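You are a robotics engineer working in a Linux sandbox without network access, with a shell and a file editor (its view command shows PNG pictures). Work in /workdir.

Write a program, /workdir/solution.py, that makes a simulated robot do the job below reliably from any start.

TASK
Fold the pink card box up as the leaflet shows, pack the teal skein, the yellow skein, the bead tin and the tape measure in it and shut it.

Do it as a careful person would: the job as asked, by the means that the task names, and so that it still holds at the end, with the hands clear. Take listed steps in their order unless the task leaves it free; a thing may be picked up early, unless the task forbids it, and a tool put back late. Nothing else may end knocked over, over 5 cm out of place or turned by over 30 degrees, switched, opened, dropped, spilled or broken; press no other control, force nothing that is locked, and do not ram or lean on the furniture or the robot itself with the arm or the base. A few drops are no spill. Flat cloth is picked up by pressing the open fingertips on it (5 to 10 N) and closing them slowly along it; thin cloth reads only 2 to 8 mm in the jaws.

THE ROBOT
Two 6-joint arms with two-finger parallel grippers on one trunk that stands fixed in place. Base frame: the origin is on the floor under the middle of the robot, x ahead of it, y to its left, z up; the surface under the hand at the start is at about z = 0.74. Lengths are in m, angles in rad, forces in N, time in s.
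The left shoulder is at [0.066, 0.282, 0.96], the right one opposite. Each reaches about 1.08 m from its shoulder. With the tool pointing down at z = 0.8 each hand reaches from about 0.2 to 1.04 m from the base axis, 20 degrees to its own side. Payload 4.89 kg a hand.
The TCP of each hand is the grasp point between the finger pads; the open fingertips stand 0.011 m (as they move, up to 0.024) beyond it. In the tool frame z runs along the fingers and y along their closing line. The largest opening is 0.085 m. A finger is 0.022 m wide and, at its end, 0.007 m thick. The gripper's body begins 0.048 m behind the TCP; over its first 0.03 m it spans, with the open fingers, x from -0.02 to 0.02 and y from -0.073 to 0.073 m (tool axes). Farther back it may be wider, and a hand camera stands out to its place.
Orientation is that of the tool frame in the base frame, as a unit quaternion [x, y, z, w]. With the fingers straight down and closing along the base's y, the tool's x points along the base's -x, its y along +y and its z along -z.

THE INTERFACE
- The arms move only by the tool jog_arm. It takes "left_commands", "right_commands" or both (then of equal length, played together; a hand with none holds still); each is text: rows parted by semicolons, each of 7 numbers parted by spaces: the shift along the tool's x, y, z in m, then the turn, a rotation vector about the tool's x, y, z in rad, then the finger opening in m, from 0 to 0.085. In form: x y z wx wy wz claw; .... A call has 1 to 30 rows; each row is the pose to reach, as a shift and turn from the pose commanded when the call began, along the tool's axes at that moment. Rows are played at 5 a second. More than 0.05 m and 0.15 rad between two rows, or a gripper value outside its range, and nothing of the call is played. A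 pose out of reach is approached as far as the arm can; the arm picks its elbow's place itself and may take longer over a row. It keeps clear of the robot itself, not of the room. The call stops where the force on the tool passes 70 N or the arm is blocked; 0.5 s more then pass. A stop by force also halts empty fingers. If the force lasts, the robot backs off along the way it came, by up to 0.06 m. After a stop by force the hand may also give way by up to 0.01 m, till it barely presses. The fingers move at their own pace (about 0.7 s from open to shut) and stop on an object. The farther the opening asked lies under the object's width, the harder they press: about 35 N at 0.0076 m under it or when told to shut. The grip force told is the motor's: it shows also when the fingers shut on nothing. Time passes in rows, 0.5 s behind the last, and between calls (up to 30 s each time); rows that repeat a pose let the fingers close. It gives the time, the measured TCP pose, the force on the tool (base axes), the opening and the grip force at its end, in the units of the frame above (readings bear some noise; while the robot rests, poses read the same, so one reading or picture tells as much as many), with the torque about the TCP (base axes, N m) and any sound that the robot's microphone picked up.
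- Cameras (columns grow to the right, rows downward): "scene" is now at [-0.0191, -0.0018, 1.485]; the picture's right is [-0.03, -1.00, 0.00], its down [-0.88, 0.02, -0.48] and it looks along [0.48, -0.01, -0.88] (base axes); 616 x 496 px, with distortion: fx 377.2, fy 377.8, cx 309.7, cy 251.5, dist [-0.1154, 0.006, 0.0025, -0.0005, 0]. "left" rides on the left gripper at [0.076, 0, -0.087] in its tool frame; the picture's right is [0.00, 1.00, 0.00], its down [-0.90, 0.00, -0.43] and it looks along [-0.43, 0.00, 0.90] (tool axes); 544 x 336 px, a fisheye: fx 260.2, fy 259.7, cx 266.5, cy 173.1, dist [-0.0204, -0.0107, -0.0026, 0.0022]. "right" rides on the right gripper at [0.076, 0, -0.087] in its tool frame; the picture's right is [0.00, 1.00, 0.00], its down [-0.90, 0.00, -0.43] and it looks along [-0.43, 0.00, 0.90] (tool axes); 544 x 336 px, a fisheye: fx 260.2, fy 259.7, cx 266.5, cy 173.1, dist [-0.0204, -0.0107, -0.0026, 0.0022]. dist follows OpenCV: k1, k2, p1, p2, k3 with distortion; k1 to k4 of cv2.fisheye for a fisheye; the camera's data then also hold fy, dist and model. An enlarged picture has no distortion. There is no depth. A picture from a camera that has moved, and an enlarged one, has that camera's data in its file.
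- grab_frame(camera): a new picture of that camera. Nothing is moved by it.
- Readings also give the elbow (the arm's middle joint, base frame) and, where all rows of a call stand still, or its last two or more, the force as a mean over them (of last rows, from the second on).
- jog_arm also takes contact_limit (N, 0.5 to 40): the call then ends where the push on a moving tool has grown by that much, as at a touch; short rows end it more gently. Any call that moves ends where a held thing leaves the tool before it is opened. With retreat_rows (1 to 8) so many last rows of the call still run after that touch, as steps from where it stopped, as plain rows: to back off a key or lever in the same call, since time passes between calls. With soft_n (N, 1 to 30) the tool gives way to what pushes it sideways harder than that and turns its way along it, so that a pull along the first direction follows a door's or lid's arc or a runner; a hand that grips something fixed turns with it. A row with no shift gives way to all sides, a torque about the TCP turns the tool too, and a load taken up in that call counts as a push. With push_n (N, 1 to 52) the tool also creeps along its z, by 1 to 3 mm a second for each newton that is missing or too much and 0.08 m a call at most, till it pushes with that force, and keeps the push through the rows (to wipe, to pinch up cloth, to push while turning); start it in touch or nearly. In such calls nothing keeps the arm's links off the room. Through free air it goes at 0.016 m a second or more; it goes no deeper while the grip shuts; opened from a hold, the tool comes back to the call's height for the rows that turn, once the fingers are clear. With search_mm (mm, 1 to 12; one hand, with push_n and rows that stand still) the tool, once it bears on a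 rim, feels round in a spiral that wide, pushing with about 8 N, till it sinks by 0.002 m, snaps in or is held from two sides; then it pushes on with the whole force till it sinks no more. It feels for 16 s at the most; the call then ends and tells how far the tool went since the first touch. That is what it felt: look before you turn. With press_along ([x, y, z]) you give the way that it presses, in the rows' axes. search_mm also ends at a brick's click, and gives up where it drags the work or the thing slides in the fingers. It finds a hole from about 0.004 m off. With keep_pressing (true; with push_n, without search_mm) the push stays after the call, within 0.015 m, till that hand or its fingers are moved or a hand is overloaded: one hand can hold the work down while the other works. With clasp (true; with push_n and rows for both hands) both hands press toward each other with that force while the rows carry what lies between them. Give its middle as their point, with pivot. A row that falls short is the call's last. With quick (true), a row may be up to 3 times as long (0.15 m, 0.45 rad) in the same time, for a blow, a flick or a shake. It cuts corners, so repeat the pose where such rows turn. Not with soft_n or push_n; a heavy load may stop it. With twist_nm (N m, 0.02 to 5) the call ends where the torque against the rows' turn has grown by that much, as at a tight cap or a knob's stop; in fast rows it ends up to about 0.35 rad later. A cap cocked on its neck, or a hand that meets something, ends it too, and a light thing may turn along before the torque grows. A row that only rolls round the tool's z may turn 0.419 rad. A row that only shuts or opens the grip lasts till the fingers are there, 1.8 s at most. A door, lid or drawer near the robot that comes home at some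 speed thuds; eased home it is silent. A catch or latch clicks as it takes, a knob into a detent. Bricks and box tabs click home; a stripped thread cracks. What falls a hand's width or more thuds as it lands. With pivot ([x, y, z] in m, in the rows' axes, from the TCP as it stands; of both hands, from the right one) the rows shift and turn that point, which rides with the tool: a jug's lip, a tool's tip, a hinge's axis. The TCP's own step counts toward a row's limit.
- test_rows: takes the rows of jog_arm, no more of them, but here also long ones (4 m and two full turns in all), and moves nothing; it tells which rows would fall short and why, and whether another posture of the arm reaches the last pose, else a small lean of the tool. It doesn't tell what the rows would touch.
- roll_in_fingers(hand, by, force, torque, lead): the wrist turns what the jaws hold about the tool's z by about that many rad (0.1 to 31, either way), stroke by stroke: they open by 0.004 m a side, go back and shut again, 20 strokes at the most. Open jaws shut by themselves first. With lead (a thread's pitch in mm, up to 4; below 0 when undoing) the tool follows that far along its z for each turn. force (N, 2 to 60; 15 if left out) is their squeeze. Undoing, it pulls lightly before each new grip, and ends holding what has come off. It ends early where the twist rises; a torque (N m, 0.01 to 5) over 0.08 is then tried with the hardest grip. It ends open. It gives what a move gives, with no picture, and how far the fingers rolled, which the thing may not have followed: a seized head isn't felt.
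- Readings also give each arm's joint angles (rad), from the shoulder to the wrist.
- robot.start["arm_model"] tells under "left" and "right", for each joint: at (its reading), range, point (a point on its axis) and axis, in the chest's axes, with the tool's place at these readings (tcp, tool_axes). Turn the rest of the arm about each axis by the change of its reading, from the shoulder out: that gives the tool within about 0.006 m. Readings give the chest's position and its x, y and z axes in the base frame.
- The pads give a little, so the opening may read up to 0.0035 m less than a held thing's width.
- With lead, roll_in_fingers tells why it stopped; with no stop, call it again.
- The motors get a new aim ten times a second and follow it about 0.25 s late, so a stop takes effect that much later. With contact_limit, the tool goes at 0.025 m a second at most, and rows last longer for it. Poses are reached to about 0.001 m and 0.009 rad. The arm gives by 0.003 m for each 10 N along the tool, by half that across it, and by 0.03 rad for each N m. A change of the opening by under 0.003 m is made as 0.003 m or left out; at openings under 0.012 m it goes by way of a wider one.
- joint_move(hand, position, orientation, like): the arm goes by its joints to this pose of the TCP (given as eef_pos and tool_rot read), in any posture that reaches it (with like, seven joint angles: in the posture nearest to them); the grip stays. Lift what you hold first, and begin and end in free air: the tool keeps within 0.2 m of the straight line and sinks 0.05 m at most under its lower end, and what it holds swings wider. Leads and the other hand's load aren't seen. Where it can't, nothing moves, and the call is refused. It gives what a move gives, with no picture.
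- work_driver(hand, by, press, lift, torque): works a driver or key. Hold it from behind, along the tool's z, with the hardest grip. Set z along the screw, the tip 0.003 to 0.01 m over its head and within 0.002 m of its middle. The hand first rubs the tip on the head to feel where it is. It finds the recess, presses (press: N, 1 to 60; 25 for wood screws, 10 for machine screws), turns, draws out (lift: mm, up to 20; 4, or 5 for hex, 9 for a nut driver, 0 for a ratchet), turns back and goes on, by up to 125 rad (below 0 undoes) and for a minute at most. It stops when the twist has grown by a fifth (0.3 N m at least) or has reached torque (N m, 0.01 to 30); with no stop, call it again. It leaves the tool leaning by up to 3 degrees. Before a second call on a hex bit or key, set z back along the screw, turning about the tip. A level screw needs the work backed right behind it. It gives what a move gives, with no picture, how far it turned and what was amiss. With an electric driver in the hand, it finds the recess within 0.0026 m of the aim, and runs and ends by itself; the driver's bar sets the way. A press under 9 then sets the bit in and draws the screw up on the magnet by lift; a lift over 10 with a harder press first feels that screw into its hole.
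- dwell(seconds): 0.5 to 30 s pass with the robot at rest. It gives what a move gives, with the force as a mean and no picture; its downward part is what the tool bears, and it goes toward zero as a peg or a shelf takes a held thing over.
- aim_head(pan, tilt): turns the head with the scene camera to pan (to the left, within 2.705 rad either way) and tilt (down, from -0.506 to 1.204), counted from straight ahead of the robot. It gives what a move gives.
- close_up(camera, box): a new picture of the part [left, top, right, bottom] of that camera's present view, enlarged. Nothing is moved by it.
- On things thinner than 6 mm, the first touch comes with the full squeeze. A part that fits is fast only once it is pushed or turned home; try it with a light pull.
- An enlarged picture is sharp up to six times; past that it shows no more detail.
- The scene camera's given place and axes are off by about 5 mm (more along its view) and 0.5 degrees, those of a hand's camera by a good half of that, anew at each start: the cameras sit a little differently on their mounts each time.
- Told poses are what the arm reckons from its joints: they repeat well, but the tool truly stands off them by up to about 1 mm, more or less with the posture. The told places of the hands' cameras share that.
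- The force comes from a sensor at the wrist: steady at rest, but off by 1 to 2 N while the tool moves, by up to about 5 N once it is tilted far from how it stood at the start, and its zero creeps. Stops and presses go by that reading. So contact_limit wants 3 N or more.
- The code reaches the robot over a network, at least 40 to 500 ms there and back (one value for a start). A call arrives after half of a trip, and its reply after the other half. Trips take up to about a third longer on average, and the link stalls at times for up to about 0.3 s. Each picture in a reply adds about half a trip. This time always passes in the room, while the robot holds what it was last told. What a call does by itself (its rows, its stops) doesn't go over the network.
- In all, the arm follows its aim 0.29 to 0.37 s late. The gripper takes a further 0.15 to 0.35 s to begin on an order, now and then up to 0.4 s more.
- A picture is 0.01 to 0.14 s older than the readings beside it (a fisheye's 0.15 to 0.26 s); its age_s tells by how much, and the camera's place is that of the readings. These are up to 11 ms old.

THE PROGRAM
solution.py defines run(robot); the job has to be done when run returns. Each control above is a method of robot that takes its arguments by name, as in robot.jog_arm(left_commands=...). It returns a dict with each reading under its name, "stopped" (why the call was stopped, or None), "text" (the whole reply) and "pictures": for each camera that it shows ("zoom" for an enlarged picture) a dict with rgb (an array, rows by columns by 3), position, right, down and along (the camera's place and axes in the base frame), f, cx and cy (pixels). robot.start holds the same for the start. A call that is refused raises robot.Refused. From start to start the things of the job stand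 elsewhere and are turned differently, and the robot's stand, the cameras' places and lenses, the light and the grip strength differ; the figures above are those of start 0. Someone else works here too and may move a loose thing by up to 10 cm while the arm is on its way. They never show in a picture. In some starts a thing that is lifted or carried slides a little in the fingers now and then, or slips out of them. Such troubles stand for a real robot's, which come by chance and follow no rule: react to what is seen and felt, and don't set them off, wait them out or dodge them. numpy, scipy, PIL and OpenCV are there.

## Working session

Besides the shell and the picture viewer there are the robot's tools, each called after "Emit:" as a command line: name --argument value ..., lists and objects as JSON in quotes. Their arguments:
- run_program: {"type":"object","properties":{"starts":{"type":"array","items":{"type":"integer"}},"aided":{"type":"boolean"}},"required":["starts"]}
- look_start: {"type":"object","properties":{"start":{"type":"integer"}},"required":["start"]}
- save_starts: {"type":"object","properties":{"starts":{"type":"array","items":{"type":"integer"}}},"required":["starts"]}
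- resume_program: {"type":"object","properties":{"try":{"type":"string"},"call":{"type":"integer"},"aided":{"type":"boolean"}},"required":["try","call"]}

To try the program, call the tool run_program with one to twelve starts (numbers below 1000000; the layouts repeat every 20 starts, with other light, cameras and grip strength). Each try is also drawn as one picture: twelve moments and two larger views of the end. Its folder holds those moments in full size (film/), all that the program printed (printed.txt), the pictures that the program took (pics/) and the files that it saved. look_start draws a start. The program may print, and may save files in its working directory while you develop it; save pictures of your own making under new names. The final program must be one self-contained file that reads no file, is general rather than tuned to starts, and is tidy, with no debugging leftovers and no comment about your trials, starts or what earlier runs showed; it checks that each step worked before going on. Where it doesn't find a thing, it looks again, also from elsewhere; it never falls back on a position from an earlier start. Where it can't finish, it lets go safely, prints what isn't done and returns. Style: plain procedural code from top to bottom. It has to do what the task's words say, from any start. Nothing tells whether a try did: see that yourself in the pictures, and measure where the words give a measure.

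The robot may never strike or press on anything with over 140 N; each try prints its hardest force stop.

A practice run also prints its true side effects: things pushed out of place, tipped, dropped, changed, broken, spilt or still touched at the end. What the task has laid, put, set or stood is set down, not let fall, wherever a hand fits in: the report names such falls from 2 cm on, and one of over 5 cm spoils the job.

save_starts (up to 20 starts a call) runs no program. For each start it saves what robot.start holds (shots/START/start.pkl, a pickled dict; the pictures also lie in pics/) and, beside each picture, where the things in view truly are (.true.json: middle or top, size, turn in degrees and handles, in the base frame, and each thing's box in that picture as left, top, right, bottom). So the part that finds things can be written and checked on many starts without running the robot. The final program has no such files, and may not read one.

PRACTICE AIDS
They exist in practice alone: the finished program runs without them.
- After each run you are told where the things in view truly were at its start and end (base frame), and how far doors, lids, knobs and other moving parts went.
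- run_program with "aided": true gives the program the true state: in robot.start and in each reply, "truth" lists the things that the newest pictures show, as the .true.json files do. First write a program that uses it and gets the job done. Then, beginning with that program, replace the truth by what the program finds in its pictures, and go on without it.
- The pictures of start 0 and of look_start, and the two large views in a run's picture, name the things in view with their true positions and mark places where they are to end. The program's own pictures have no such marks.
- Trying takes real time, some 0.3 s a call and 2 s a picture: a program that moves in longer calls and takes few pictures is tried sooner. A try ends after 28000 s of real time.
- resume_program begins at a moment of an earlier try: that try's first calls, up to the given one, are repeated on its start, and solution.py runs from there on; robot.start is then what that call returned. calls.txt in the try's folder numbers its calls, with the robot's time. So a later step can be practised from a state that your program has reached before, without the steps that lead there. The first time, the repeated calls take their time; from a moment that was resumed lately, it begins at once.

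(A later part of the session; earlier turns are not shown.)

```bash
cd /workdir; cat src/p5_fold.py src/p9_run.py; cat dev/mk dev/hook.py
```

```text
# ---------------------------------------------------------------- finding and sliding the box

def hand_on(side):
    """The hand toward which this side of the box (-1 or 1) faces."""
    return "left" if box_frame()[1][1, 0] * side > 0 else "right"


def nearer_side():
    """The side of the box whose hand has the shorter reach to its far end."""
    return 1 if (hand_on(1) == "left") == (in_world([0, 300, 0])[1] > 0) else -1


def approach(goals):
    """Hover over the poses that goals() gives, look at the box once more, and go down to them."""
    travel({hand: raised(pose, hover()) for hand, pose in goals().items()}, hover())
    look()
    if move({hand: [raised(pose, hover()), pose] for hand, pose in goals().items()}, step=12, contact_limit=8):
        raise Failed("a hand met something on its way down")
    check_arrival(goals())
    S["tare"].update({hand: np.array(S["reading"][hand + "_ft_force"]) for hand in goals()})


def find_box():
    park(*HANDS)
    view = scene_view()
    search_box(view)
    chart_table(view)


def survey():
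    """Find the flat box, feel the table's height on it and learn the cameras' errors from it."""
    FIT.update(dict.fromkeys(CAMERA_ERRORS, 0.0))
    find_box()
    middle, views, hand = in_world([0, 45, 0]), [], hand_on(nearer_side())
    travel({hand: world_pose(in_world([0, 0, 25]), -UP, heading(180))}, hover())
    if not move({hand: [shifted(S["aim"][hand], -45 * UP)]}, step=2, contact_limit=4):
        raise Failed("the table is not where it should be")
    FIT["z"] = tip_of(measured(hand))[2] - 2 * HALF_CARD
    for hand in sorted(HANDS, key=hand.__ne__):
        for azimuth, height in ((90, 200), (180, 120), (270, 170)):
            tip = np.array([min(middle[0], 680), middle[1] - 40 * SIGN[hand], FIT["z"] + height])
            travel({hand: world_pose(tip, -UP, heading(azimuth), 85)}, 120)
            views.append(hand_view(hand, middle))
        park(hand)
    views.append(scene_view(box_corners()))
    refine(views, POSE + list(CAMERA_ERRORS), (10, 5, 2.5, 1.2), CAMERA_ERRORS)
    S["views"] = views  #DEV
    check_match(views)
    chart_table(scene_view())


def side_pinch(fit, side, way, opening):
    """The jaws over a raised side wall, the camera toward the lid (way 1) or the front."""
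    return panel_pose(fit, SIDE[side] + " side", (105 * side, 12, 0), (-side, 0, 0), (0, way, 0), opening)


def slide(path):
    """Pinch a side wall and draw the box over the table, as far along the path as one grip reaches."""
    fits = [FIT] + [{**FIT, **dict(zip(POSE, pose))} for pose in path]

    def extent(grip):
        hand, poses = grip[0], [side_pinch(fit, *grip[1:], 0) for fit in fits]
        angles = np.unwrap([wrist_angle(hand, pose) for pose in poses], period=360)
        reaches = np.array([np.linalg.norm((pose[0] - 242 * pose[1][:, 2])[:2] - arm_foot(hand)) for pose in poses])
        return np.cumprod((abs(angles) < WRIST_RANGE - 8) & (reaches < REACH)).sum(), -reaches.max() - abs(angles).max()

    hand, side, way = max(((hand, side, way) for hand in HANDS for side in SIDE for way in (-1, 1)
                           if FIT[SIDE[side] + " side"] > 50), key=extent)
    fits = fits[:max(1, extent((hand, side, way))[0])]
    approach(lambda: {hand: side_pinch(FIT, side, way, 36)})
    move({hand: [opened(S["aim"][hand], 0)] * 6})
    if measured(hand)[2] > 8:
        raise Failed("the jaws did not close on the side wall")
    move({hand: [shifted(side_pinch(fit, side, way, 0), UP) for fit in fits]}, step=12, turn=5, carrying=True)
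    FIT.update({key: fits[-1][key] for key in POSE})
    move({hand: [side_pinch(FIT, side, way, 0)] * 2 + [side_pinch(FIT, side, way, 36)] * 5})
    rise(hand)
    look()


def bring_to(place):
    """Slide the box to where there is room for this stage of the work."""
    if not plan_slide(place):
        return
    for _ in range(3):
        park(*HANDS)
        chart_table(scene_view())
        path = plan_slide(place)
        if path:
            slide(path)
        if not path or not plan_slide(place):
            return
    raise Failed("the box cannot be brought to a free place")


# ---------------------------------------------------------------- folding
# One hand holds the box down while the other folds. Card springs back to about 0.6 of the
# angle at which it was held, so each panel is pushed well past where it is to stay.

def holder_pose(x, y, azimuth, lean=22, opening=0, spin=0):
    return box_pose(np.array([x, y, 8 + 0.19 * lean]), leaning(lean, azimuth), heading(azimuth + spin), opening)


def hold_down(hand, wanted):
    """From a holder pose, press on the card with this force and with none sideways."""
    move({hand: [shifted(S["aim"][hand], -UP * depth) for depth in (4, 5 + wanted / STIFFNESS)]}, step=4)
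    if force(hand)[2] < wanted / 2:
        raise Failed("the holding hand found nothing to press on")
    move({hand: [shifted(S["aim"][hand], (force(hand) - UP * wanted) / STIFFNESS)]})


def lift_edge(hand, at, azimuth, length):
    """Seat the fingertips on the table, push them against a flat panel's edge and draw it up."""
    move({hand: [at(length + 6, 4.5, 5), at(length + 6, 0, 5)]}, step=4)
    floor = np.clip((force(hand)[2] - 3.5) / STIFFNESS, -3, 3)
    move({hand: [at(length + 6, floor, 5), at(length - 7.5, floor, 5)]}, step=3)
    push = force(hand) @ heading(azimuth)
    if push < 4:
        raise Failed("the fingers missed the panel's edge")
    depth = 7.5 + np.clip((17 - push) / 2.4, -4, 4)
    arc = [(length * np.cos(t) - depth * np.cos(0.6 * t), floor + 1.3 + length * np.sin(t) - depth * np.sin(0.6 * t))
           for t in np.radians(np.arange(3, 46, 3))]
    move({hand: [at(length - depth, floor, 5)] + [at(out, height, 5) for out, height in arc]}, step=4)
    move({hand: [at(length + 5, floor + 0.7 * length, 5)]}, step=8)


def behind_panel(length, angle):
    """Where (out from the crease, up) a finger that leans by 10 degrees keeps a panel at this angle."""
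    cos, sin = np.cos(np.radians(angle)), np.sin(np.radians(angle))
    along = length if angle < 80 else length - 13
    out, height = along * cos + HALF_CARD * sin, HALF_CARD + along * sin - HALF_CARD * cos
    overlap = min(13, height - 4.5) if angle < 80 else 0
    return out - 0.17 * overlap, height - overlap


def fold(panel, side, holder, crease, azimuth, length, opening, push, least, spin=0, edge=None):
    """Fold a panel up till it stays at the least angle; the hand on the side folds, the other holds."""
    hand, other, edge = hand_on(side), hand_on(-side), edge or length

    def at(out, height, lean=10):
        return edge_pose(np.array([*crease, height]) + out * heading(azimuth), azimuth, lean, opening, spin)

    if abs(wrist_angle(hand, at(edge, 0))) > WRIST_RANGE - 15:
        spin += 180
    for extra in (0, 7, 12):
        if FIT[panel] >= least:
            return
        approach(lambda: {other: holder_pose(*holder), hand: at(edge + 10, 10, 5)})
        hold_down(other, 33)
        if FIT[panel] < 15:
            lift_edge(hand, at, azimuth, edge)
        top = push + extra * (FIT[panel] >= 15)
        FIT[panel] = 0.56 * top
        over = [behind_panel(length, angle) for angle in np.linspace(16, top, int(top / 7))]
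        move({hand: [at(edge + 6, 4.5)] + [at(*point) for point in over]}, step=12)
        call("dwell", seconds=4)
        back = [behind_panel(length, angle) for angle in np.linspace(top, 0.55 * top - 5, 7)]
        move({hand: [at(*point) for point in back] + [at(back[-1][0] + 22, back[-1][1])]}, step=12)
        rise(hand, other)
        look(panel)
    if FIT[panel] < least:
        raise Failed(f"the {panel} does not stay up")


def fold_side(side):
    azimuth = 90 - 90 * side
    spin = 180 * (abs(wrist_angle(hand_on(-side), holder_pose(-30 * side, 0, azimuth + 180))) > WRIST_RANGE - 8)
    fold(SIDE[side] + " side", side, (-30 * side, 0, azimuth + 180, 22, 30, spin), (81.5 * side, 0), azimuth,
         length=48.5, opening=40, push=140, least=66)


def fold_first_side():
    """Fold the side that has more room beside it; it then serves as a handle."""
    def room(side):
        cells = [(in_world([170 * side, y, 0])[:2] - [MAP_X[0], MAP_Y[0]]) / CELL for y in (-33, 0, 33)]
        return min(ndimage.map_coordinates(S["room"], np.transpose(cells), order=1).min(),
                   in_world([170 * side, 0, 0])[0] - S["edge"]) + 10 * FIT[SIDE[side] + " side"]
    fold_side(max(SIDE, key=room))


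def fold_sides():
    for side in SIDE:
        fold_side(side)


def ear_pose(side, end, angle, gap=0):
    """The shut fingers behind the ear at this end (-1 front, 1 back) when it is folded by the angle."""
    cos, sin, wall = np.cos(np.radians(angle)), np.sin(np.radians(angle)), turned([0, side, 0], 8)
    along, normal = wall @ [-side * sin, end * cos, 0], wall @ [side * cos, end * sin, 0]
    axes = tool_axes(leaning(12, 90 * end) - [0.14 * side, 0, 0], np.array([side, 0, 0]))
    finger = np.array([(x, y, -back) for wide, thick, back in ((11, 4, 0), (11, 6, 4), (7.5, 11, 6.5))
                       for x in (-wide, wide) for y in (-thick, thick)]) @ axes.T
    tip = [81.5 * side, 58 * end, HALF_CARD] + 14 * wall[:, 2] + 38 * along
    return box_pose(tip + normal * (HALF_CARD + gap - (finger @ normal).min()), axes[:, 2], axes[:, 0])


def fold_ears(side):
    hand, other = hand_on(side), hand_on(-side)
    ears = {end: f"{SIDE[side]} {name} ear" for end, name in ((-1, "front"), (1, "back"))}
    ends = [end for end in ears if FIT[ears[end]] < 60]
    if not ends:
        return
    approach(lambda: {other: holder_pose(-30 * side, 0, 90 + 90 * side, 22, 30),
                      hand: ear_pose(side, ends[0], 0, gap=25)})
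    hold_down(other, 32)
    for end in ends:
        move({hand: [ear_pose(side, end, 0, gap=25)]})
        FIT[ears[end]] = 80
        move({hand: [ear_pose(side, end, angle) for angle in np.linspace(0, 140, 16)]}, step=12)
        call("dwell", seconds=4)
        move({hand: [ear_pose(side, end, angle) for angle in np.linspace(126, 40, 7)] + [ear_pose(side, end, 0, gap=25)]},
             step=20)
    rise(hand, other)
    look(*ears.values())
    if min(FIT[ear] for ear in ears.values()) < 60:
        raise Failed("an ear does not stay in")


def crease_inner_wall():
    side = nearer_side()
    fold("inner", side, (-10 * side, 15, 90 + 60 * side, 22, 30), (0, -113), 270,
         length=49.5, opening=36, push=150, least=62)


def front_holder(side):
    return 0, 33, 90, 28, 0, 20 * side


def fold_front_wall():
    side = -nearer_side()
    fold("front", side, front_holder(side), (0, -61.5), 270, length=50, opening=36, push=94, least=35, edge=56.7)


def jaws_pose(side, outer, inner):
    """The two pads' tips at these points (Y, Z) in the box's middle plane."""
    outer, inner = np.array([0, *outer]), np.array([0, *inner])
    _, y, z = inner - outer
    return box_pose((outer + inner) / 2, unit([0, z, -y]), np.array([side, 0, 0]), np.hypot(y, z))


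def lock_front_wall():
    """Stand the front wall up, roll the inner wall over the ears and press its tabs into their slots."""
    side = -nearer_side()
    hand, other = hand_on(side), hand_on(-side)

    def at_wall(angle, gap=0):
        cos, sin = np.cos(np.radians(angle)), np.sin(np.radians(angle))
        outer = np.array([-61.5 - 36 * cos - HALF_CARD * sin - gap, HALF_CARD + 36 * sin - HALF_CARD * cos])
        return jaws_pose(side, outer, outer + 60)

    def on_top(height):
        return box_pose(np.array([-58 * side, -56.5, height]), leaning(35, 90 + 90 * side), np.array([-side, 0, 0]))

    approach(lambda: {other: holder_pose(*front_holder(side)), hand: at_wall(45, gap=25)})
    hold_down(other, 34)
    move({hand: [at_wall(angle) for angle in (45, 55, 65, 75, 85, 91)]}, step=10)
    roll = (((-63, 38), (-26, 70)), ((-63, 38), (-24, 56.5)), ((-63, 32), (-26, 44)), ((-63, 26), (-33, 30)),
            ((-63, 19), (-44, 20)))
    move({hand: [jaws_pose(side, *tips) for tips in roll for _ in range(3)]}, step=4, turn=2.3)
    S["locked"] = ["front", "top", "inner", "left side", "right side", "left front ear", "right front ear"]
    FIT.update(dict.fromkeys(S["locked"], 89.7))
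    travel({other: on_top(68)}, 85)
    move({other: [on_top(46)]}, step=3)
    call("dwell", seconds=2.5)
    move({other: [on_top(60)]}, step=4)
    move({hand: [jaws_pose(side, (-63, 14), (-63 + opening, 14)) for opening in [13] * 5 + [9] * 6]}, step=4)
    move({other: [on_top(46)]}, step=2)
    move({other: [shifted(S["aim"][other], UP * np.clip((force(other)[2] - 55) / STIFFNESS, -12, 0))]}, step=2)
    call("dwell", seconds=1.5)
    move({hand: [opened(S["aim"][hand], 30)] * 4})
    rise(hand, other)
    look()
    if S["clicks"] < 2:
        raise Failed("the tabs did not click into their slots")


def fold_wing(side):
    azimuth = 90 - 90 * side
    fold(SIDE[side] + " wing", side, (-22 * side, 175, azimuth + 180), (77 * side, 180), azimuth,
         length=40.3, opening=18, push=163, least=90)


def fold_flap():
    side = nearer_side()
    fold("flap", side, (-25 * side, 140, 90 + 120 * side), (0, 222.4), 90,
         length=40.1, opening=36, push=105, least=48, spin=180)


def raise_back_wall():
    """Take the lid by a wing and swing it up about the back wall's crease."""
    side = nearer_side()
    hand, other = hand_on(side), hand_on(-side)

    def at(angle, opening=0):
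        return panel_pose({**FIT, "back": angle}, SIDE[side] + " wing", (96 * side, 181.5, 0),
                          (-0.9 * side, -0.42, 0), (0, -1, 0), opening)

    if FIT["back"] > 25:
        return
    approach(lambda: {other: holder_pose(-33 * side, -15, 90 + 90 * side), hand: at(FIT["back"], 35)})
    hold_down(other, 15)
    move({hand: [at(FIT["back"])] * 6})
    move({hand: [at(angle) for angle in np.linspace(FIT["back"], 86, 16)]}, step=12, turn=4.6)
    FIT.update(back=37, lid=6)
    call("dwell", seconds=3)
    move({hand: [at(angle) for angle in np.linspace(86, 54, 6)]}, step=12, turn=4.6)
    move({hand: [at(54, 35)] * 5})
    position, axes, opening = S["aim"][hand]
    move({hand: [(position - 50 * axes[:, 2], axes, opening)]})
    rise(hand, other)
    look("back")
    if FIT["back"] <= 25:
        raise Failed("the back wall does not stay up")


# ---------------------------------------------------------------- the job

JOB = [
    ("finding the box", None, survey, ()),
    ("folding up one side", None, fold_first_side, ()),
    ("folding up the other side", "tray", fold_sides, ()),
    ("folding in the left ears", "tray", fold_ears, (-1,)),
    ("folding in the right ears", "tray", fold_ears, (1,)),
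    ("creasing the inner wall", "tray", crease_inner_wall, ()),
    ("folding up the front wall", "tray", fold_front_wall, ()),
    ("locking the front wall", "tray", lock_front_wall, ()),
    ("creasing the left wing", "lid", fold_wing, (-1,)),
    ("creasing the right wing", "lid", fold_wing, (1,)),
    ("creasing the flap", "lid", fold_flap, ()),
    ("folding up the back wall", "lid", raise_back_wall, ()),
]


def begin(robot):
    S.update(robot=robot, reading=robot.start, first=robot.start["pictures"], clicks=0, place=None, locked=[])
    S["aim"] = {hand: measured(hand) for hand in HANDS}
    S["tare"] = {hand: np.zeros(3) for hand in HANDS}
    FIT.update(dict.fromkeys([*PANELS, *CAMERA_ERRORS, *POSE], 0.0), x=550.0, z=740.0)


def let_go():
    """Open the fingers a little, draw them back and park the hands."""
    take_stock(HANDS)
    S["aim"] = {hand: measured(hand) for hand in HANDS}
    loose = {hand: opened(pose, min(85, pose[2] + 12)) for hand, pose in S["aim"].items()}
    move({hand: [pose] * 4 + [(pose[0] - 30 * pose[1][:, 2], *pose[1:])] for hand, pose in loose.items()}, step=10)
    park(*HANDS)


def attempt(what, place, step, arguments):
    """Do one step of the job, with a new look at everything after each failure; True if it got done."""
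    for failures in range(4):
        try:
            if failures:
                S["place"] = None
                let_go()
                find_box()
            if place and place != S["place"]:
                bring_to(place)
                S["place"] = place
            step(*arguments)
            return True
        except (Failed, S["robot"].Refused) as trouble:
            print(f"While {what}: {trouble}")
    return False


def run(robot):
    begin(robot)
    for done, job in enumerate(JOB):
        if not attempt(*job):
            print("Not done:", "; ".join(what for what, *_ in JOB[done:]))
            break
    let_go()
#!/usr/bin/env python3
"""dev/mk [final] [to=N] [from=RUNDIR:N] [extra hook names]"""
import sys,glob,os,base64,zlib,pickle,py_compile
os.chdir('/workdir'); src=''.join(open(f).read() for f in sorted(glob.glob('src/p*.py')))
args=sys.argv[1:]
if 'final' in args: src=''.join(l for l in src.splitlines(True) if '#DEV' not in l)
else:
    src+=open('dev/hook.py').read()
    for a in args:
        if a.startswith('to='): src+=f'_TO={a[3:]}\n'
        elif a.startswith('from='):
            r,i=a[5:].split(':'); d=glob.glob(f'runs/{r}*')[0]; b=open(f'{d}/state{int(i):02d}.pkl','rb').read()
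            src+=f'_FROM={i}\n_STATE="{base64.b64encode(zlib.compress(b)).decode()}"\n'; print('resume',d,'call',pickle.loads(b)[2])
        else: src+=open(f'dev/{a}.py').read()
open('solution.py','w').write(src); py_compile.compile('solution.py',doraise=True)


# ======== DEV HOOK
import pickle as _pk, time as _tm, base64 as _b64, zlib as _zl
_D={'n':globals().get('_N0',0),'T':{},'k':0}
_call=call
_NAMES={'front':'front wall','top':'wall top','inner':'inner wall','back':'back wall','flap':'lid flap','left wing':'left lid wing','right wing':'right lid wing'}
def _f(v): return '('+' '.join(f'{x:.1f}' for x in v)+')'
def _tip(h): o,B=box_frame(); return B.T@(tip_of(measured(h))-o)
def call(name,**kw):
    r=_call(name,**kw); _D['n']+=1
    for t in r.get('truth') or []: _D['T'][t['name'].replace('pink card box ','')]=t
    if name!='close_up':
        import sys; fr=sys._getframe(1)
        while fr.f_code.co_name in('move','travel'): fr=fr.f_back
        snd=[l for l in r['text'].splitlines() if 'heard' in l]
        line=f"{_D['n']} {fr.f_code.co_name}:{fr.f_lineno} "+' | '.join(f"{h[0]}{_f(_tip(h))} F{_f(force(h))} w{measured(h)[2]:.0f}" for h in HANDS)+f" {(r['stopped'] or '')[:60]} {snd or ''}"
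        with open('trace.txt','a') as f: f.write(line+'\n')
        if snd: print('   ',_D['n'],snd)
    return r
def _short(p): return ''.join(w[0] for w in p.split()) if ' ' in p else p
def _report(tag,panels=()):
    T=_D['T']; b=T.get('pink card box'); line=f"{_D['n']} {tag} {_f([FIT[k] for k in POSE])}"
    if b: line+=' err'+_f([FIT['x']-1000*b['centre'][0],FIT['y']-1000*b['centre'][1],wrapped(FIT['yaw']-b['yaw'])])
    for p in panels:
        t=T.get(_NAMES.get(p,p)); line+=f" {_short(p)} {FIT[p]:.0f}"+(f"/{t['now']:.0f}" if t else '')
    with open('trace.txt','a') as f: f.write(line+'\n')
    return line
def _dump(tag):
    V=S.get('views',[]); _pk.dump((dict(FIT),[{k:v[k] for k in('camera','rgb','f','centre','position','axes','mount','scale')} for v in V],dict(_D['T'])),open(f"look{_D['n']:03d}.pkl",'wb'))
_look=look
def look(*folded):
    try: _look(*folded)
    finally:
        _dump('look'); _report('look',[p for p in PANELS if FIT[p]>3 or p in folded])
        if folded: print('   ',_report('   ',folded))
_plan=plan_slide
def plan_slide(place):
    S['debug']=None; path=_plan(place)
    if path: print('    plan',place,len(path),_f(path[-1]),_f(S['debug']))
    return path
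_attempt=attempt
def attempt(*job):
    i=JOB.index(job)
    if i<globals().get('_FROM',0) or i>=globals().get('_TO',99): return True
    _pk.dump((dict(FIT),{k:v for k,v in S.items() if k not in('robot','reading','views','first')}|{'first':{c:{**p,'rgb':p['rgb'][...,:0]} for c,p in S['first'].items()}},_D['n']),open(f'state{i:02d}.pkl','wb'))
    print(f"[{i}] call {_D['n']} t={S['reading']['time_s']:.0f} {job[0]}")
    ok=_attempt(*job)
    if i==0: _dump('survey'); print('   ',_report('survey'),'z',round(FIT['z'],1),'edge',S['edge'])
    return ok
_begin=begin
def begin(robot):
    if '_STATE' not in globals(): return _begin(robot)
    fit,s,n=_pk.loads(_zl.decompress(_b64.b64decode(_STATE))); FIT.update(fit); S.setdefault('locked',[]); S.update(s); S.update(robot=robot,reading=robot.start); _D['n']=n
    if 'left_eef_pos' not in robot.start: call('dwell',seconds=0.5)
```

```bash
cd /workdir; cat dev/lib1.py; echo ------; cat dev/e21.py; echo ------; cat dev/e24.py; echo -----; cat dev/t3.py
```

```text
def az(a): return np.array([np.cos(np.radians(a)),np.sin(np.radians(a)),0.0])
UP=np.array([0,0,1.0])
def hand_on(s):
    "hand on the box's side s"
    return 'left' if (S['B'][1][1,0]*s)>0 else 'right'
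def wrap(a): return (a+np.pi)%(2*np.pi)-np.pi
def wrist_zero(h,p,z):
    sg=1 if h=='left' else -1; wr=p-0.242*z-np.array([0.06,0.42*sg,0])
    a=np.arctan2(wr[1],wr[0])+sg*np.arcsin(0.134/np.hypot(wr[0],wr[1]))
    return frame(z,np.cross([-np.sin(a),np.cos(a),0],z))
def split(h,p,R):
    x=wrist_zero(h,p,R[:,2]).T@R[:,0]; return R[:,2],np.arctan2(x[1],x[0])
def route(h,goal,n=6):
    a=S['cmd'][h]; l0,y0=split(h,a[0],a[1]); l1,y1=split(h,goal[0],goal[1]); out=[]
    if abs(y1)>2.92: print('!! J6',h,np.degrees(y1))
    for f in np.linspace(0,1,n+1)[1:]:
        p=a[0]+(goal[0]-a[0])*f; z=unit(l0+(l1-l0)*f)
        out.append((p,wrist_zero(h,p,z)@Rot.from_euler('z',y0+(y1-y0)*f).as_matrix(),a[2]+(goal[2]-a[2])*min(1,2*f)))
    return out
def raised(p,z):
    tip=p[0][2]+p[1][2,2]*tip_len(p[2]); return (p[0]+UP*max(0,0.74+z/1000-tip),p[1],p[2])
def go(z=80,**goals):
    "up, over and down"
    up={h:raised(S['cmd'][h],z) for h in goals}
    if any(up[h][0][2]-S['cmd'][h][0][2]>0.002 for h in goals): move(**up,step=0.03)
    rt={h:route(h,raised(g,z)) for h,g in goals.items()}
    if max(abs(split(h,*S['cmd'][h][:2])[1]-split(h,*g[:2])[1]) for h,g in goals.items())>2.6:
        move(**{h:r[:3] for h,r in rt.items()}); rt={h:r[3:] for h,r in rt.items()}
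    r=move(**{h:rt[h]+[goals[h]] for h in goals},step=0.03)
    for h in goals:
        e=np.linalg.norm(meas(h)[0]-goals[h][0])
        if e>0.004 or r['stopped']: print('!! go',h,e,r['stopped'])
        sync(h)
def safe(**kw):
    r=move(**kw)
    if r['stopped'] and 'left the tool' in r['stopped']:
        rep('   after stop')
        kw={k:(v[-1] if k in HANDS and isinstance(v,list) else v) for k,v in kw.items()}; r=move(**kw)
    return r
def hold_pose(at,a,ln=22,w=0.05,z=12,cam=1):
    return wp((at[0],at[1],z),lean(ln,a),cam*az(a),w)
def press(h,F,ln=22):
    z=3+11*np.sin(np.radians(ln))
    d=tipnow(h)[2]-z
    move(**{h:[shift(h,(0,0,-d+1)),shift(h,(0,0,-d-F/2.6))]},step=0.004)
    f=force(h); move(**{h:shift(h,(f[0]/2.6,f[1]/2.6,(f[2]-F)/2.6))},tag='held')
def edge_pose(h0,a,r,z,ln,w,cam=1):
    "front edge of the finger ends r outside hinge point h0, z above the table"
    n=az(a); t=np.radians(ln); back=n*np.cos(t)-UP*np.sin(t)
    return wp(np.array([h0[0],h0[1],0])+n*r+UP*z+11*back,lean(ln,a),cam*n,w)
def lift_edge(h,h0,a,L,w,top=45,cam=1,F=17):
    ln=5
    move(**{h:[edge_pose(h0,a,L+6,4.5,ln,w,cam),edge_pose(h0,a,L+6,0,ln,w,cam)]},step=0.004,tag='seat')
    z0=np.clip((force(h)[2]-3.5)/2.6,-3,3)
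    move(**{h:[edge_pose(h0,a,L+6,z0,ln,w,cam),edge_pose(h0,a,L-F/2.4-0.5,z0,ln,w,cam)]},step=0.003,tag='in')
    f=force(h)@az(a); d=F/2.4+0.5+np.clip((F-f)/2.4,-4,4)
    P=[edge_pose(h0,a,L-d,z0,ln,w,cam)]
    for t in np.radians(np.arange(3,top+1,3)):
        P.append(edge_pose(h0,a,L*np.cos(t)-d*np.cos(t*0.6),z0+1.3+L*np.sin(t)-d*np.sin(t*0.6),ln,w,cam))
    safe(**{h:P},step=0.004,tag='lifted')
    safe(**{h:edge_pose(h0,a,L+5,z0+L*np.sin(t),ln,w,cam)},step=0.008)
def push_pose(h0,a,L,th,w,cam=1,ln=10,k=13):
    t=np.radians(th); l=np.radians(ln); zmin=22*np.sin(l)+0.7
    if th<90-ln:
        r=L*np.cos(t)+1.5*np.sin(t); z=1.5+L*np.sin(t)-1.5*np.cos(t)
        kk=min(k,(z-zmin)/np.cos(l)); r-=kk*np.sin(l); z-=kk*np.cos(l)
    else:
        r=(L-k)*np.cos(t)+1.5*np.sin(t); z=1.5+(L-k)*np.sin(t)-1.5*np.cos(t)
    return edge_pose(h0,a,r,z,ln,w,cam)
def push_over(h,h0,a,L,w,lo,hi,cam=1,hold=4,**kw):
    first=push_pose(h0,a,L,lo,w,cam,**kw)
    P=[(first[0]+S['B'][1]@az(a)*0.007,first[1],w)]+[push_pose(h0,a,L,t,w,cam,**kw) for t in np.linspace(lo,hi,int((hi-lo)/7)+2)]
    safe(**{h:P},step=0.012,tag=f'over {hi}')
    if hold: call('dwell',seconds=hold)
    if S.get('peek'): snap('max',(h0[0],h0[1],20),55)
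    end=max(0.6*hi-5,30)
    P=[push_pose(h0,a,L,t,w,cam,**kw) for t in np.linspace(hi,end,7)[1:]]
    safe(**{h:P+[(P[-1][0]+S['B'][1]@az(a)*0.022,P[-1][1],w)]},step=0.012)
def ear_pose(sx,sy,al,r=38,z=14,out=0,tilt=8):
    t=np.radians(al); Q=Rot.from_euler('y',sx*tilt,degrees=True).as_matrix()
    d=Q@np.array([-sx*np.sin(t),sy*np.cos(t),0]); n=Q@np.array([sx*np.cos(t),sy*np.sin(t),0])
    R=frame(lean(12,90*sy)+np.array([-sx*0.14,0,0]),(sx,0,0))
    pts=np.array([[x,y,-b] for xs,ys,b in((11,4,0),(11,6,4),(7.5,11,6.5)) for x in(-xs,xs) for y in(-ys,ys)])@R.T
    return wp(np.array([sx*81.5,sy*58,1.5])+Q@UP*z+d*r+n*(1.5+out+(-(pts@n)).max()),R[:,2],R[:,0],0.0)
def fold_ear(h,sx,sy,hi,hold=4):
    safe(**{h:[ear_pose(sx,sy,t) for t in np.linspace(0,hi,16)]},step=0.012,tag=f'ear {hi}')
    call('dwell',seconds=hold)
    if S.get('peek'): snap('max',(sx*60,sy*50,20),55)
    safe(**{h:[ear_pose(sx,sy,t) for t in np.linspace(hi,40,8)[1:]]+[ear_pose(sx,sy,0,out=25)]},step=0.02)
def jaws(o,i,X=0,cam=1):
    "outer and inner pad tips in the box's (Y,z) plane"
    o,i=np.array(o,float),np.array(i,float); d=i-o; w=np.linalg.norm(d); d/=w; m=(o+i)/2
    return wp((X,m[0],m[1]),(0,d[1],-d[0]),(cam,0,0),w/1000)
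def look(h,name):
    grab(h,name); b=S['T']['pink card box']; print('   look',name,b['centre'],b['yaw'],b['tilt'],angles())
def short():
    T=S['T']; g=lambda k:T[k]['now'] if k in T else None
    return f"front {g('front wall')} top {g('wall top')} inner {g('inner wall')} sides {g('left side')} {g('right side')} fears {g('left front ear')} {g('right front ear')} bears {g('left back ear')} {g('right back ear')} back {g('back wall')} lid {g('lid')} flap {g('lid flap')} wings {g('left lid wing')} {g('right lid wing')}"
def angles(): return short().replace("None","?")[S.get("from",0):S.get("cut",200)]
def rx(d): return Rot.from_euler('x',d,degrees=True).as_matrix()
def tip_on(P,n,z,x):
    "closed fingertip resting on a face at P whose outward normal is n"
    R=frame(z,x); n=unit(n)
    pts=np.array([[a,b,-c] for xs,ys,c in((11,3.5,0),(11,6,3),(7.5,10,6.5)) for a in(-xs,xs) for b in(-ys,ys)])@R.T
    s=-(pts@n); k=np.exp((s-s.max())/2.0); q=k@pts/k.sum(); q-=n*(q@n)
    return wp(np.array(P,float)-q+n*s.max(),z,x,0.0)
def pinch_front(h,X,ln=15,w=0.04,z=22):
    s=np.sign(X); return wp((X,-57.9,z),lean(ln,90-90*s),(s,0,0),w)
def wing_pose(s,th,w):
    Q=rx(th); return wp(np.array([77*s,61.5,1.5])+Q@np.array([0,120,19]),Q@lean(25,90),Q@np.array([0,-1,0]),w)
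def chain(Th,thf):
    be=min(Th,90); u=lambda d:np.array([0,np.cos(np.radians(d)),np.sin(np.radians(d))])
    H=np.array([0,61.5,1.5])+47.8*u(be); return H,u(Th),u(Th-90),H+113.1*u(Th),u(Th+thf),u(Th+thf-90)
def edge_at(P,a,ln,w=0.0,cam=1): return edge_pose(P[:2],a,0,P[2],ln,w,cam)
def lid_pose(Th,X=8,out=0,r=78):
    H,d,n,*_=chain(Th,0); ln=float(np.clip(180-Th-14,-6,20))
    if Th<70:
        return edge_at(H+113.1*d+1.5*n+lean(ln,90)*16+[X,out,0],90,ln)
    return edge_at(H+d*np.interp(Th,[70,100],[97,r])+n*(1.5+out)+[X,0,0],90,ln)
def flap_pose(Th,thf,X=-12,out=0,r=25):
    H,d,n,F,fd,fn=chain(Th,thf)
    return edge_at(F+fd*r+fn*(1.5+out)+[X,0,0],270,float(np.interp(Th+thf,[195,260],[14,25])))
def carry(h,t,ang,w,to,wopen):
    c=np.array(t['centre']); a=np.radians(ang); V=(0,0,-1)
    cands=[frame(V,(sg*np.cos(a),sg*np.sin(a),0)) for sg in(1,-1)]
    R=min(cands,key=lambda R:abs(split(h,c,R)[1]))
    p=np.array([c[0],c[1],0.746+0.005+tip_len(w)])
    go(z=90,**{h:(p,R,w+0.02)})
    safe(**{h:[(p,R,w-0.006)]*5})
    g=wp((to[0],to[1],3+5+2),V,(0,-1,0),w); g=(g[0],g[1],w-0.006)
    go(z=100,**{h:g}); rep('down',[h])
    safe(**{h:[(g[0],g[1],wopen)]*5}); safe(**{h:shift(h,(0,0,100))})
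    go(z=120,**{h:wp((200*(1 if h=='right' else -1),0,120),V,(0,-1,0),0.05)})
------
def run(robot):
    resume(robot); S['peek']=0
    W,H=hand_on(1),hand_on(-1); h0=(0,222.4)
    go(z=90,**{H:hold_pose((-25,140),210,ln=22,w=0.0),W:edge_pose(h0,90,50,10,5,0.036,cam=-1)})
    press(H,32)
    lift_edge(W,h0,90,40.1,0.036,cam=-1)
    push_over(W,h0,90,40.1,0.036,16,105,cam=-1)
    safe(**{H:shift(H,(0,0,20))})
    go(z=90,**{H:pinch_front(H,-45),W:wing_pose(1,0,0.035)})
    safe(**{H:[pinch_front(H,-45,w=0)]*6,W:[wing_pose(1,0,0)]*6},tag='pinched')
    safe(**{W:[wing_pose(1,t,0) for t in np.linspace(0,86,16)]},step=0.012,turn=0.08)
    call('dwell',seconds=3)
    safe(**{W:[wing_pose(1,t,0) for t in np.linspace(86,54,6)]},step=0.012,turn=0.08)
    safe(**{W:[wing_pose(1,54,0.035)]*4,H:[pinch_front(H,-45)]*4})
    p,R,w=S['cmd'][W]; safe(**{W:(p-R[:,2]*0.05,R,w)})
    go(z=160,**{h:wp((200*s,-50,160),lean(0,0),(0,-1,0),0.05) for s,h in((1,W),(-1,H))})
    snap('lid',(0,80,60),80); boxframe()
    r=call('close_up',camera='scene',box=[0,100,250,300]); sk=[t for t in r['truth'] if t['name']=='skein']
    r=call('close_up',camera='scene',box=[380,100,615,300])
    t=S['T']['tape measure']; carry('right',t,t['yaw'],0.047,(0,-16),0.055)
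    t=S['T']['bead tin']; carry('right',t,0,0.042,(0,33),0.05)
    for t,X in zip(sk,(49,-49)): carry('left',t,t['yaw'],0.030,(X,6),0.034)
    snap('packed',(0,30,30),70); boxframe()
    A,B=W,H
    def st(t): rep(t); snap(t,(0,10,60),80)
    top=lambda z:tip_on((-35,-58,z),(0,0,1),lean(45,250),az(250))
    go(z=170,**{B:top(62),A:lid_pose(42,out=25)})
    safe(**{B:top(47)},step=0.004)
    safe(**{A:[lid_pose(t) for t in np.linspace(42,130,20)]},step=0.012)
    safe(**{A:[lid_pose(t) for t in np.linspace(130,140,4)]},step=0.012); st('140')
------
def run(robot):
    resume(robot); S['cut']=300; S['from']=72
    A,B=hand_on(1),hand_on(-1)
    def st(t): rep(t); snap(t,(0,10,60),70)
    S['cmd'][A]=lid_pose(140)
    f0=flap_pose(140,56,out=18)
    up=shift(B,(0,-45,12)); 
    safe(**{B:[shift(B,(0,-4,6)),up,raised(up,140),f0]},step=0.02); sync(B)
    safe(**{B:[flap_pose(140,56),flap_pose(142,62)]},step=0.006)
    def pin(Th,d):
        p,R,w=lid_pose(Th,r=18); return (p-UP*d/1000,R,w)
    safe(**{A:[lid_pose(140,out=12),pin(141,-12)]},step=0.02)
    safe(**{A:pin(141,3)},step=0.004); st('pin')
    d=3+(7-force(A)[2])/2.6
    path=((143,72),(145,84),(148,96),(152,104))
    safe(**{B:[flap_pose(t,p) for t,p in path],A:[pin(t,d) for t,p in path]},step=0.006); st('152')
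    safe(**{B:[flap_pose(t,105) for t in (155,159,163)],A:[pin(t,d) for t in (155,159,163)]},step=0.006); st('163')
    safe(**{B:[shift(B,(0,-20,4)),shift(B,(-80,-80,40))]},step=0.02); st('away')
    safe(**{A:[pin(t,d+2) for t in np.linspace(163,181,6)]},step=0.003); st('shut')
    call('dwell',seconds=4)
    safe(**{A:pin(181,-12)},step=0.003); st('off')
    safe(**{A:pin(181,-90)},step=0.02)
    call('dwell',seconds=20); st('later')
-----
_run=run
def run(robot):
    _run(robot)
    out=[]
    def keep(v,name): out.append((name,{k:v[k] for k in('camera','rgb','f','centre','position','axes','mount','scale')}))
    keep(scene_view(),'all'); r=call('grab_frame',camera='scene'); T=[t for t in r['truth'] if t['name'] in('skein','bead tin','tape measure')]
    for t in T:
        c=1000*np.array(t['centre']); h='left' if c[1]>0 else 'right'
        keep(scene_view(c+np.array([[130,130,0],[-130,-130,0],[130,-130,0],[-130,130,0]])),t)
        travel({h:world_pose(c+[0,0,70],-UP,heading(180),75)},170); keep(hand_view(h,c),t); park(h)
    _pk.dump((dict(FIT),out),open('items.pkl','wb'))
```

```bash
cd /workdir; cat runs/040_start15/printed.txt | head -60; grep -n "lock_front\|look" runs/040_start15/trace.txt | sed -n 1,80p | cut -c1-220
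```

```text
[0] call 0 t=0 finding the box
    21 survey (747.5 61.0 -59.0) err(-0.5 -1.0 0.0) z 739.9 edge 500
[1] call 21 t=53 folding up one side
    39     (746.5 62.6 -59.2) err(-0.5 0.6 -0.2) rs 76/79
[2] call 39 t=98 folding up the other side
    plan tray 11 (710.0 30.0 -80.0) (10.0 33.5 33.5 -70.0)
    plan tray 11 (710.0 30.0 -80.0) (10.0 33.5 33.5 -70.0)
    70     (710.8 28.3 -80.1) err(-0.2 -0.7 -0.1) ls 77/78
[3] call 70 t=172 folding in the left ears
    90     (710.4 28.1 -80.0) err(-0.6 0.1 -0.0) lfe 79/80 lbe 78/80
[4] call 90 t=218 folding in the right ears
    110     (709.8 28.9 -80.3) err(-0.2 -0.1 -0.3) rfe 80/80 rbe 79/81
[5] call 110 t=264 creasing the inner wall
    129     (711.8 28.1 -80.5) err(-0.2 -0.9 -0.5) inner 85/81
[6] call 129 t=310 folding up the front wall
While folding up the front wall: the left hand did not reach its place
While folding up the front wall: the left hand did not reach its place
    plan tray 1 (710.0 30.0 -80.0) (10.0 41.2 41.2 2.4)
    plan tray 1 (710.0 30.0 -80.0) (10.0 40.3 40.3 2.4)
    168     (708.6 29.5 -80.3) err(-0.4 -0.5 -0.3) front 49/49
[7] call 168 t=401 locking the front wall
While locking the front wall: the box does not look as it should
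    194 ['heard: thud']
    plan tray 56 (710.0 -80.0 -90.0) (15.0 18.0 18.0 -630.0)
    plan tray 56 (710.0 -80.0 -90.0) (15.0 18.0 18.0 -630.0)
While locking the front wall: the box does not look as it should
    plan tray 55 (710.0 -80.0 -90.0) (15.0 29.2 29.2 -650.0)
    plan tray 55 (710.0 -80.0 -90.0) (15.0 29.2 29.2 -650.0)
    217 ['heard: thud']
While locking the front wall: the box does not look as it should
    plan tray 72 (710.0 30.0 -80.0) (10.0 -163.8 -163.8 -308.2)
    plan tray 72 (710.0 30.0 -80.0) (10.0 -163.8 -163.8 -308.2)
While locking the front wall: the right hand did not reach its place
Not done: locking the front wall; creasing the left wing; creasing the right wing; creasing the flap; folding up the back wall
Traceback (most recent call last):
  File "solution.py", line 1025, in run
    _run(robot)
    ~~~~^^^^^^^
  File "solution.py", line 967, in run
    let_go()
    ~~~~~~^^
  File "solution.py", line 940, in let_go
    park(*HANDS)
    ~~~~^^^^^^^^
  File "solution.py", line 321, in park
    travel({hand: world_pose(np.array([470, -290 * SIGN[hand], FIT["z"] + 320]), -UP, heading(180), 50)
    ~~~~~~^^^^^^^^^^^^^^^^^^^^^^^^^^^^^^^^^^^^^^^^^^^^^^^^^^^^^^^^^^^^^^^^^^^^^^^^^^^^^^^^^^^^^^^^^^^^^
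  File "solution.py", line 307, in travel
    check_arrival(goals)
    ~~~~~~~~~~~~~^^^^^^^
  File "solution.py", line 294, in check_arrival
    raise Failed(f"the {hand} hand did not reach its place")
<run_path>.Failed: the right hand did not reach its place
15:25 look (747.5 61.5 -59.1) err(-0.5 -0.5 -0.1)
27:39 look (746.5 62.6 -59.2) err(-0.5 0.6 -0.2) rs 76/79
31:44 look (746.0 61.6 -59.1) err(-1.0 -0.4 -0.1) rs 77/79
37:51 look (710.5 30.0 -79.9) err(-0.5 -1.0 0.1) rs 76/76
39:55 look (710.6 30.1 -79.9) err(-0.4 -0.9 0.1) rs 76/76
52:70 look (710.8 28.3 -80.1) err(-0.2 -0.7 -0.1) ls 77/78 rs 76/76
55:74 look (710.7 28.0 -80.1) err(-0.3 -1.0 -0.1) ls 78/78 rs 76/76
69:90 look (710.4 28.1 -80.0) err(-0.6 0.1 -0.0) ls 75/75 lfe 79/80 lbe 78/80 rs 75/76
72:94 look (710.3 28.5 -80.2) err(-0.7 0.5 -0.2) ls 75/75 lfe 79/80 lbe 78/80 rs 74/76
86:110 look (709.8 28.9 -80.3) err(-0.2 -0.1 -0.3) ls 75/75 lfe 78/80 lbe 78/80 rs 74/75 rfe 80/80 rbe 79/81
89:114 look (709.9 27.9 -80.4) err(-0.1 -1.1 -0.4) ls 75/75 lfe 79/80 lbe 79/80 rs 74/75 rfe 80/80 rbe 79/81
102:129 look (711.8 28.1 -80.5) err(-0.2 -0.9 -0.5) inner 85/81 ls 75/75 lfe 79/80 lbe 79/80 rs 73/75 rfe 80/80 rbe 79/81
113:142 look (711.9 29.1 -80.4) err(-0.1 0.1 -0.4) inner 82/81 ls 75/75 lfe 79/80 lbe 79/80 rs 73/75 rfe 80/80 rbe 79/81
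119:149 look (709.0 29.5 -80.2) err(0.0 -0.5 -0.2) inner 82/81 ls 74/74 lfe 80/80 lbe 78/80 rs 73/75 rfe 81/80 rbe 79/81
122:154 look (708.9 29.1 -80.1) err(-0.1 -0.9 -0.1) inner 84/81 ls 73/74 lfe 79/80 lbe 79/80 rs 73/75 rfe 81/80 rbe 79/81
134:168 look (708.6 29.5 -80.3) err(-0.4 -0.5 -0.3) front 49/49 inner 83/75 ls 73/74 lfe 79/80 lbe 80/80 rs 72/74 rfe 81/80 rbe 79/81
137:172 look (708.5 29.6 -80.4) err(-0.5 -0.4 -0.4) front 48/49 inner 80/75 ls 73/74 lfe 79/80 lbe 80/80 rs 72/74 rfe 81/80 rbe 79/81
141:176 lock_front_wall:849 l(0.8 32.7 7.2) F(0.2 -3.2 31.2) w0 | r(0.3 -34.2 68.1) F(-0.8 -3.8 0.2) w85  
142:177 lock_front_wall:852 l(1.3 34.0 7.9) F(-0.0 -0.8 3.9) w0 | r(0.3 -41.7 45.6) F(-1.2 -1.9 4.4) w39 stopped in row 22 (right hand): the held thing left the tool 
143:178 lock_front_wall:852 l(1.3 33.7 7.1) F(1.2 1.7 33.6) w0 | r(-0.2 -49.9 34.6) F(-0.5 4.3 24.4) w47  
144:179 lock_front_wall:855 l(-0.8 28.7 83.6) F(-0.1 -0.3 -0.8) w0 | r(-0.2 -50.7 33.3) F(-0.6 2.0 23.5) w47  
145:180 lock_front_wall:855 l(-58.4 -57.6 66.6) F(-0.2 -0.6 2.7) w0 | r(-1.9 -53.0 28.6) F(-4.1 -1.9 15.7) w47  
146:181 lock_front_wall:856 l(-58.5 -56.3 59.3) F(-3.5 -6.3 33.8) w0 | r(-1.3 -52.6 24.6) F(-5.5 4.1 4.8) w47  
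147:182 lock_front_wall:857 l(-57.6 -56.0 58.4) F(-0.6 -6.4 30.5) w0 | r(-0.5 -53.5 22.6) F(-3.2 2.9 1.7) w48  
148:183 lock_front_wall:858 l(-57.5 -56.5 59.3) F(0.0 -0.4 2.5) w0 | r(-0.2 -54.1 22.5) F(-1.6 -1.1 4.0) w48  
149:184 lock_front_wall:859 l(-57.5 -56.5 59.5) F(-0.3 -0.6 2.5) w0 | r(-0.1 -57.5 18.9) F(0.6 0.7 8.1) w47  
150:185 lock_front_wall:860 l(-57.6 -55.1 54.0) F(-0.2 -1.9 19.5) w0 | r(0.1 -58.1 16.1) F(0.2 2.5 2.5) w46  
151:186 lock_front_wall:861 l(-57.5 -52.8 52.6) F(0.7 -2.6 43.1) w0 | r(0.5 -58.5 14.7) F(-1.2 5.9 0.9) w45  
152:187 lock_front_wall:862 l(-57.4 -52.7 51.6) F(0.7 -1.8 41.1) w0 | r(0.6 -59.2 13.8) F(-1.1 4.4 1.2) w44  
153:188 lock_front_wall:863 l(-57.4 -52.3 50.4) F(1.3 -0.0 37.6) w0 | r(0.8 -59.1 11.8) F(-2.0 2.5 1.1) w42  
155:192 look (721.6 24.8 -82.1) err(20.6 6.8 -7.1) front 90/90 top 90/7 inner 90/141 ls 90/90 lfe 90/90 lbe 81/80 rs 90/90 rfe 90/90 rbe 80/80
162:202 look (631.9 -210.9 82.5) err(167.9 -26.9 -179.5) front 90/80 top 90/-1 inner 90/67 ls 90/78 lfe 90/89 lbe 83/79 rs 90/78 rfe 90/80 rbe 81/80
169:212 look (627.4 -200.5 88.5) err(163.4 -16.5 -173.5) front 90/80 top 90/-1 inner 90/67 ls 90/78 lfe 90/79 lbe 86/79 rs 90/78 rfe 90/80 rbe 85/80
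177:221 look (719.1 -81.2 -89.8) err(379.1 -60.2 49.2) front 90/80 top 90/-1 inner 90/67 ls 90/78 lfe 90/79 lbe 92/79 rs 90/78 rfe 90/80 rbe 91/80
```

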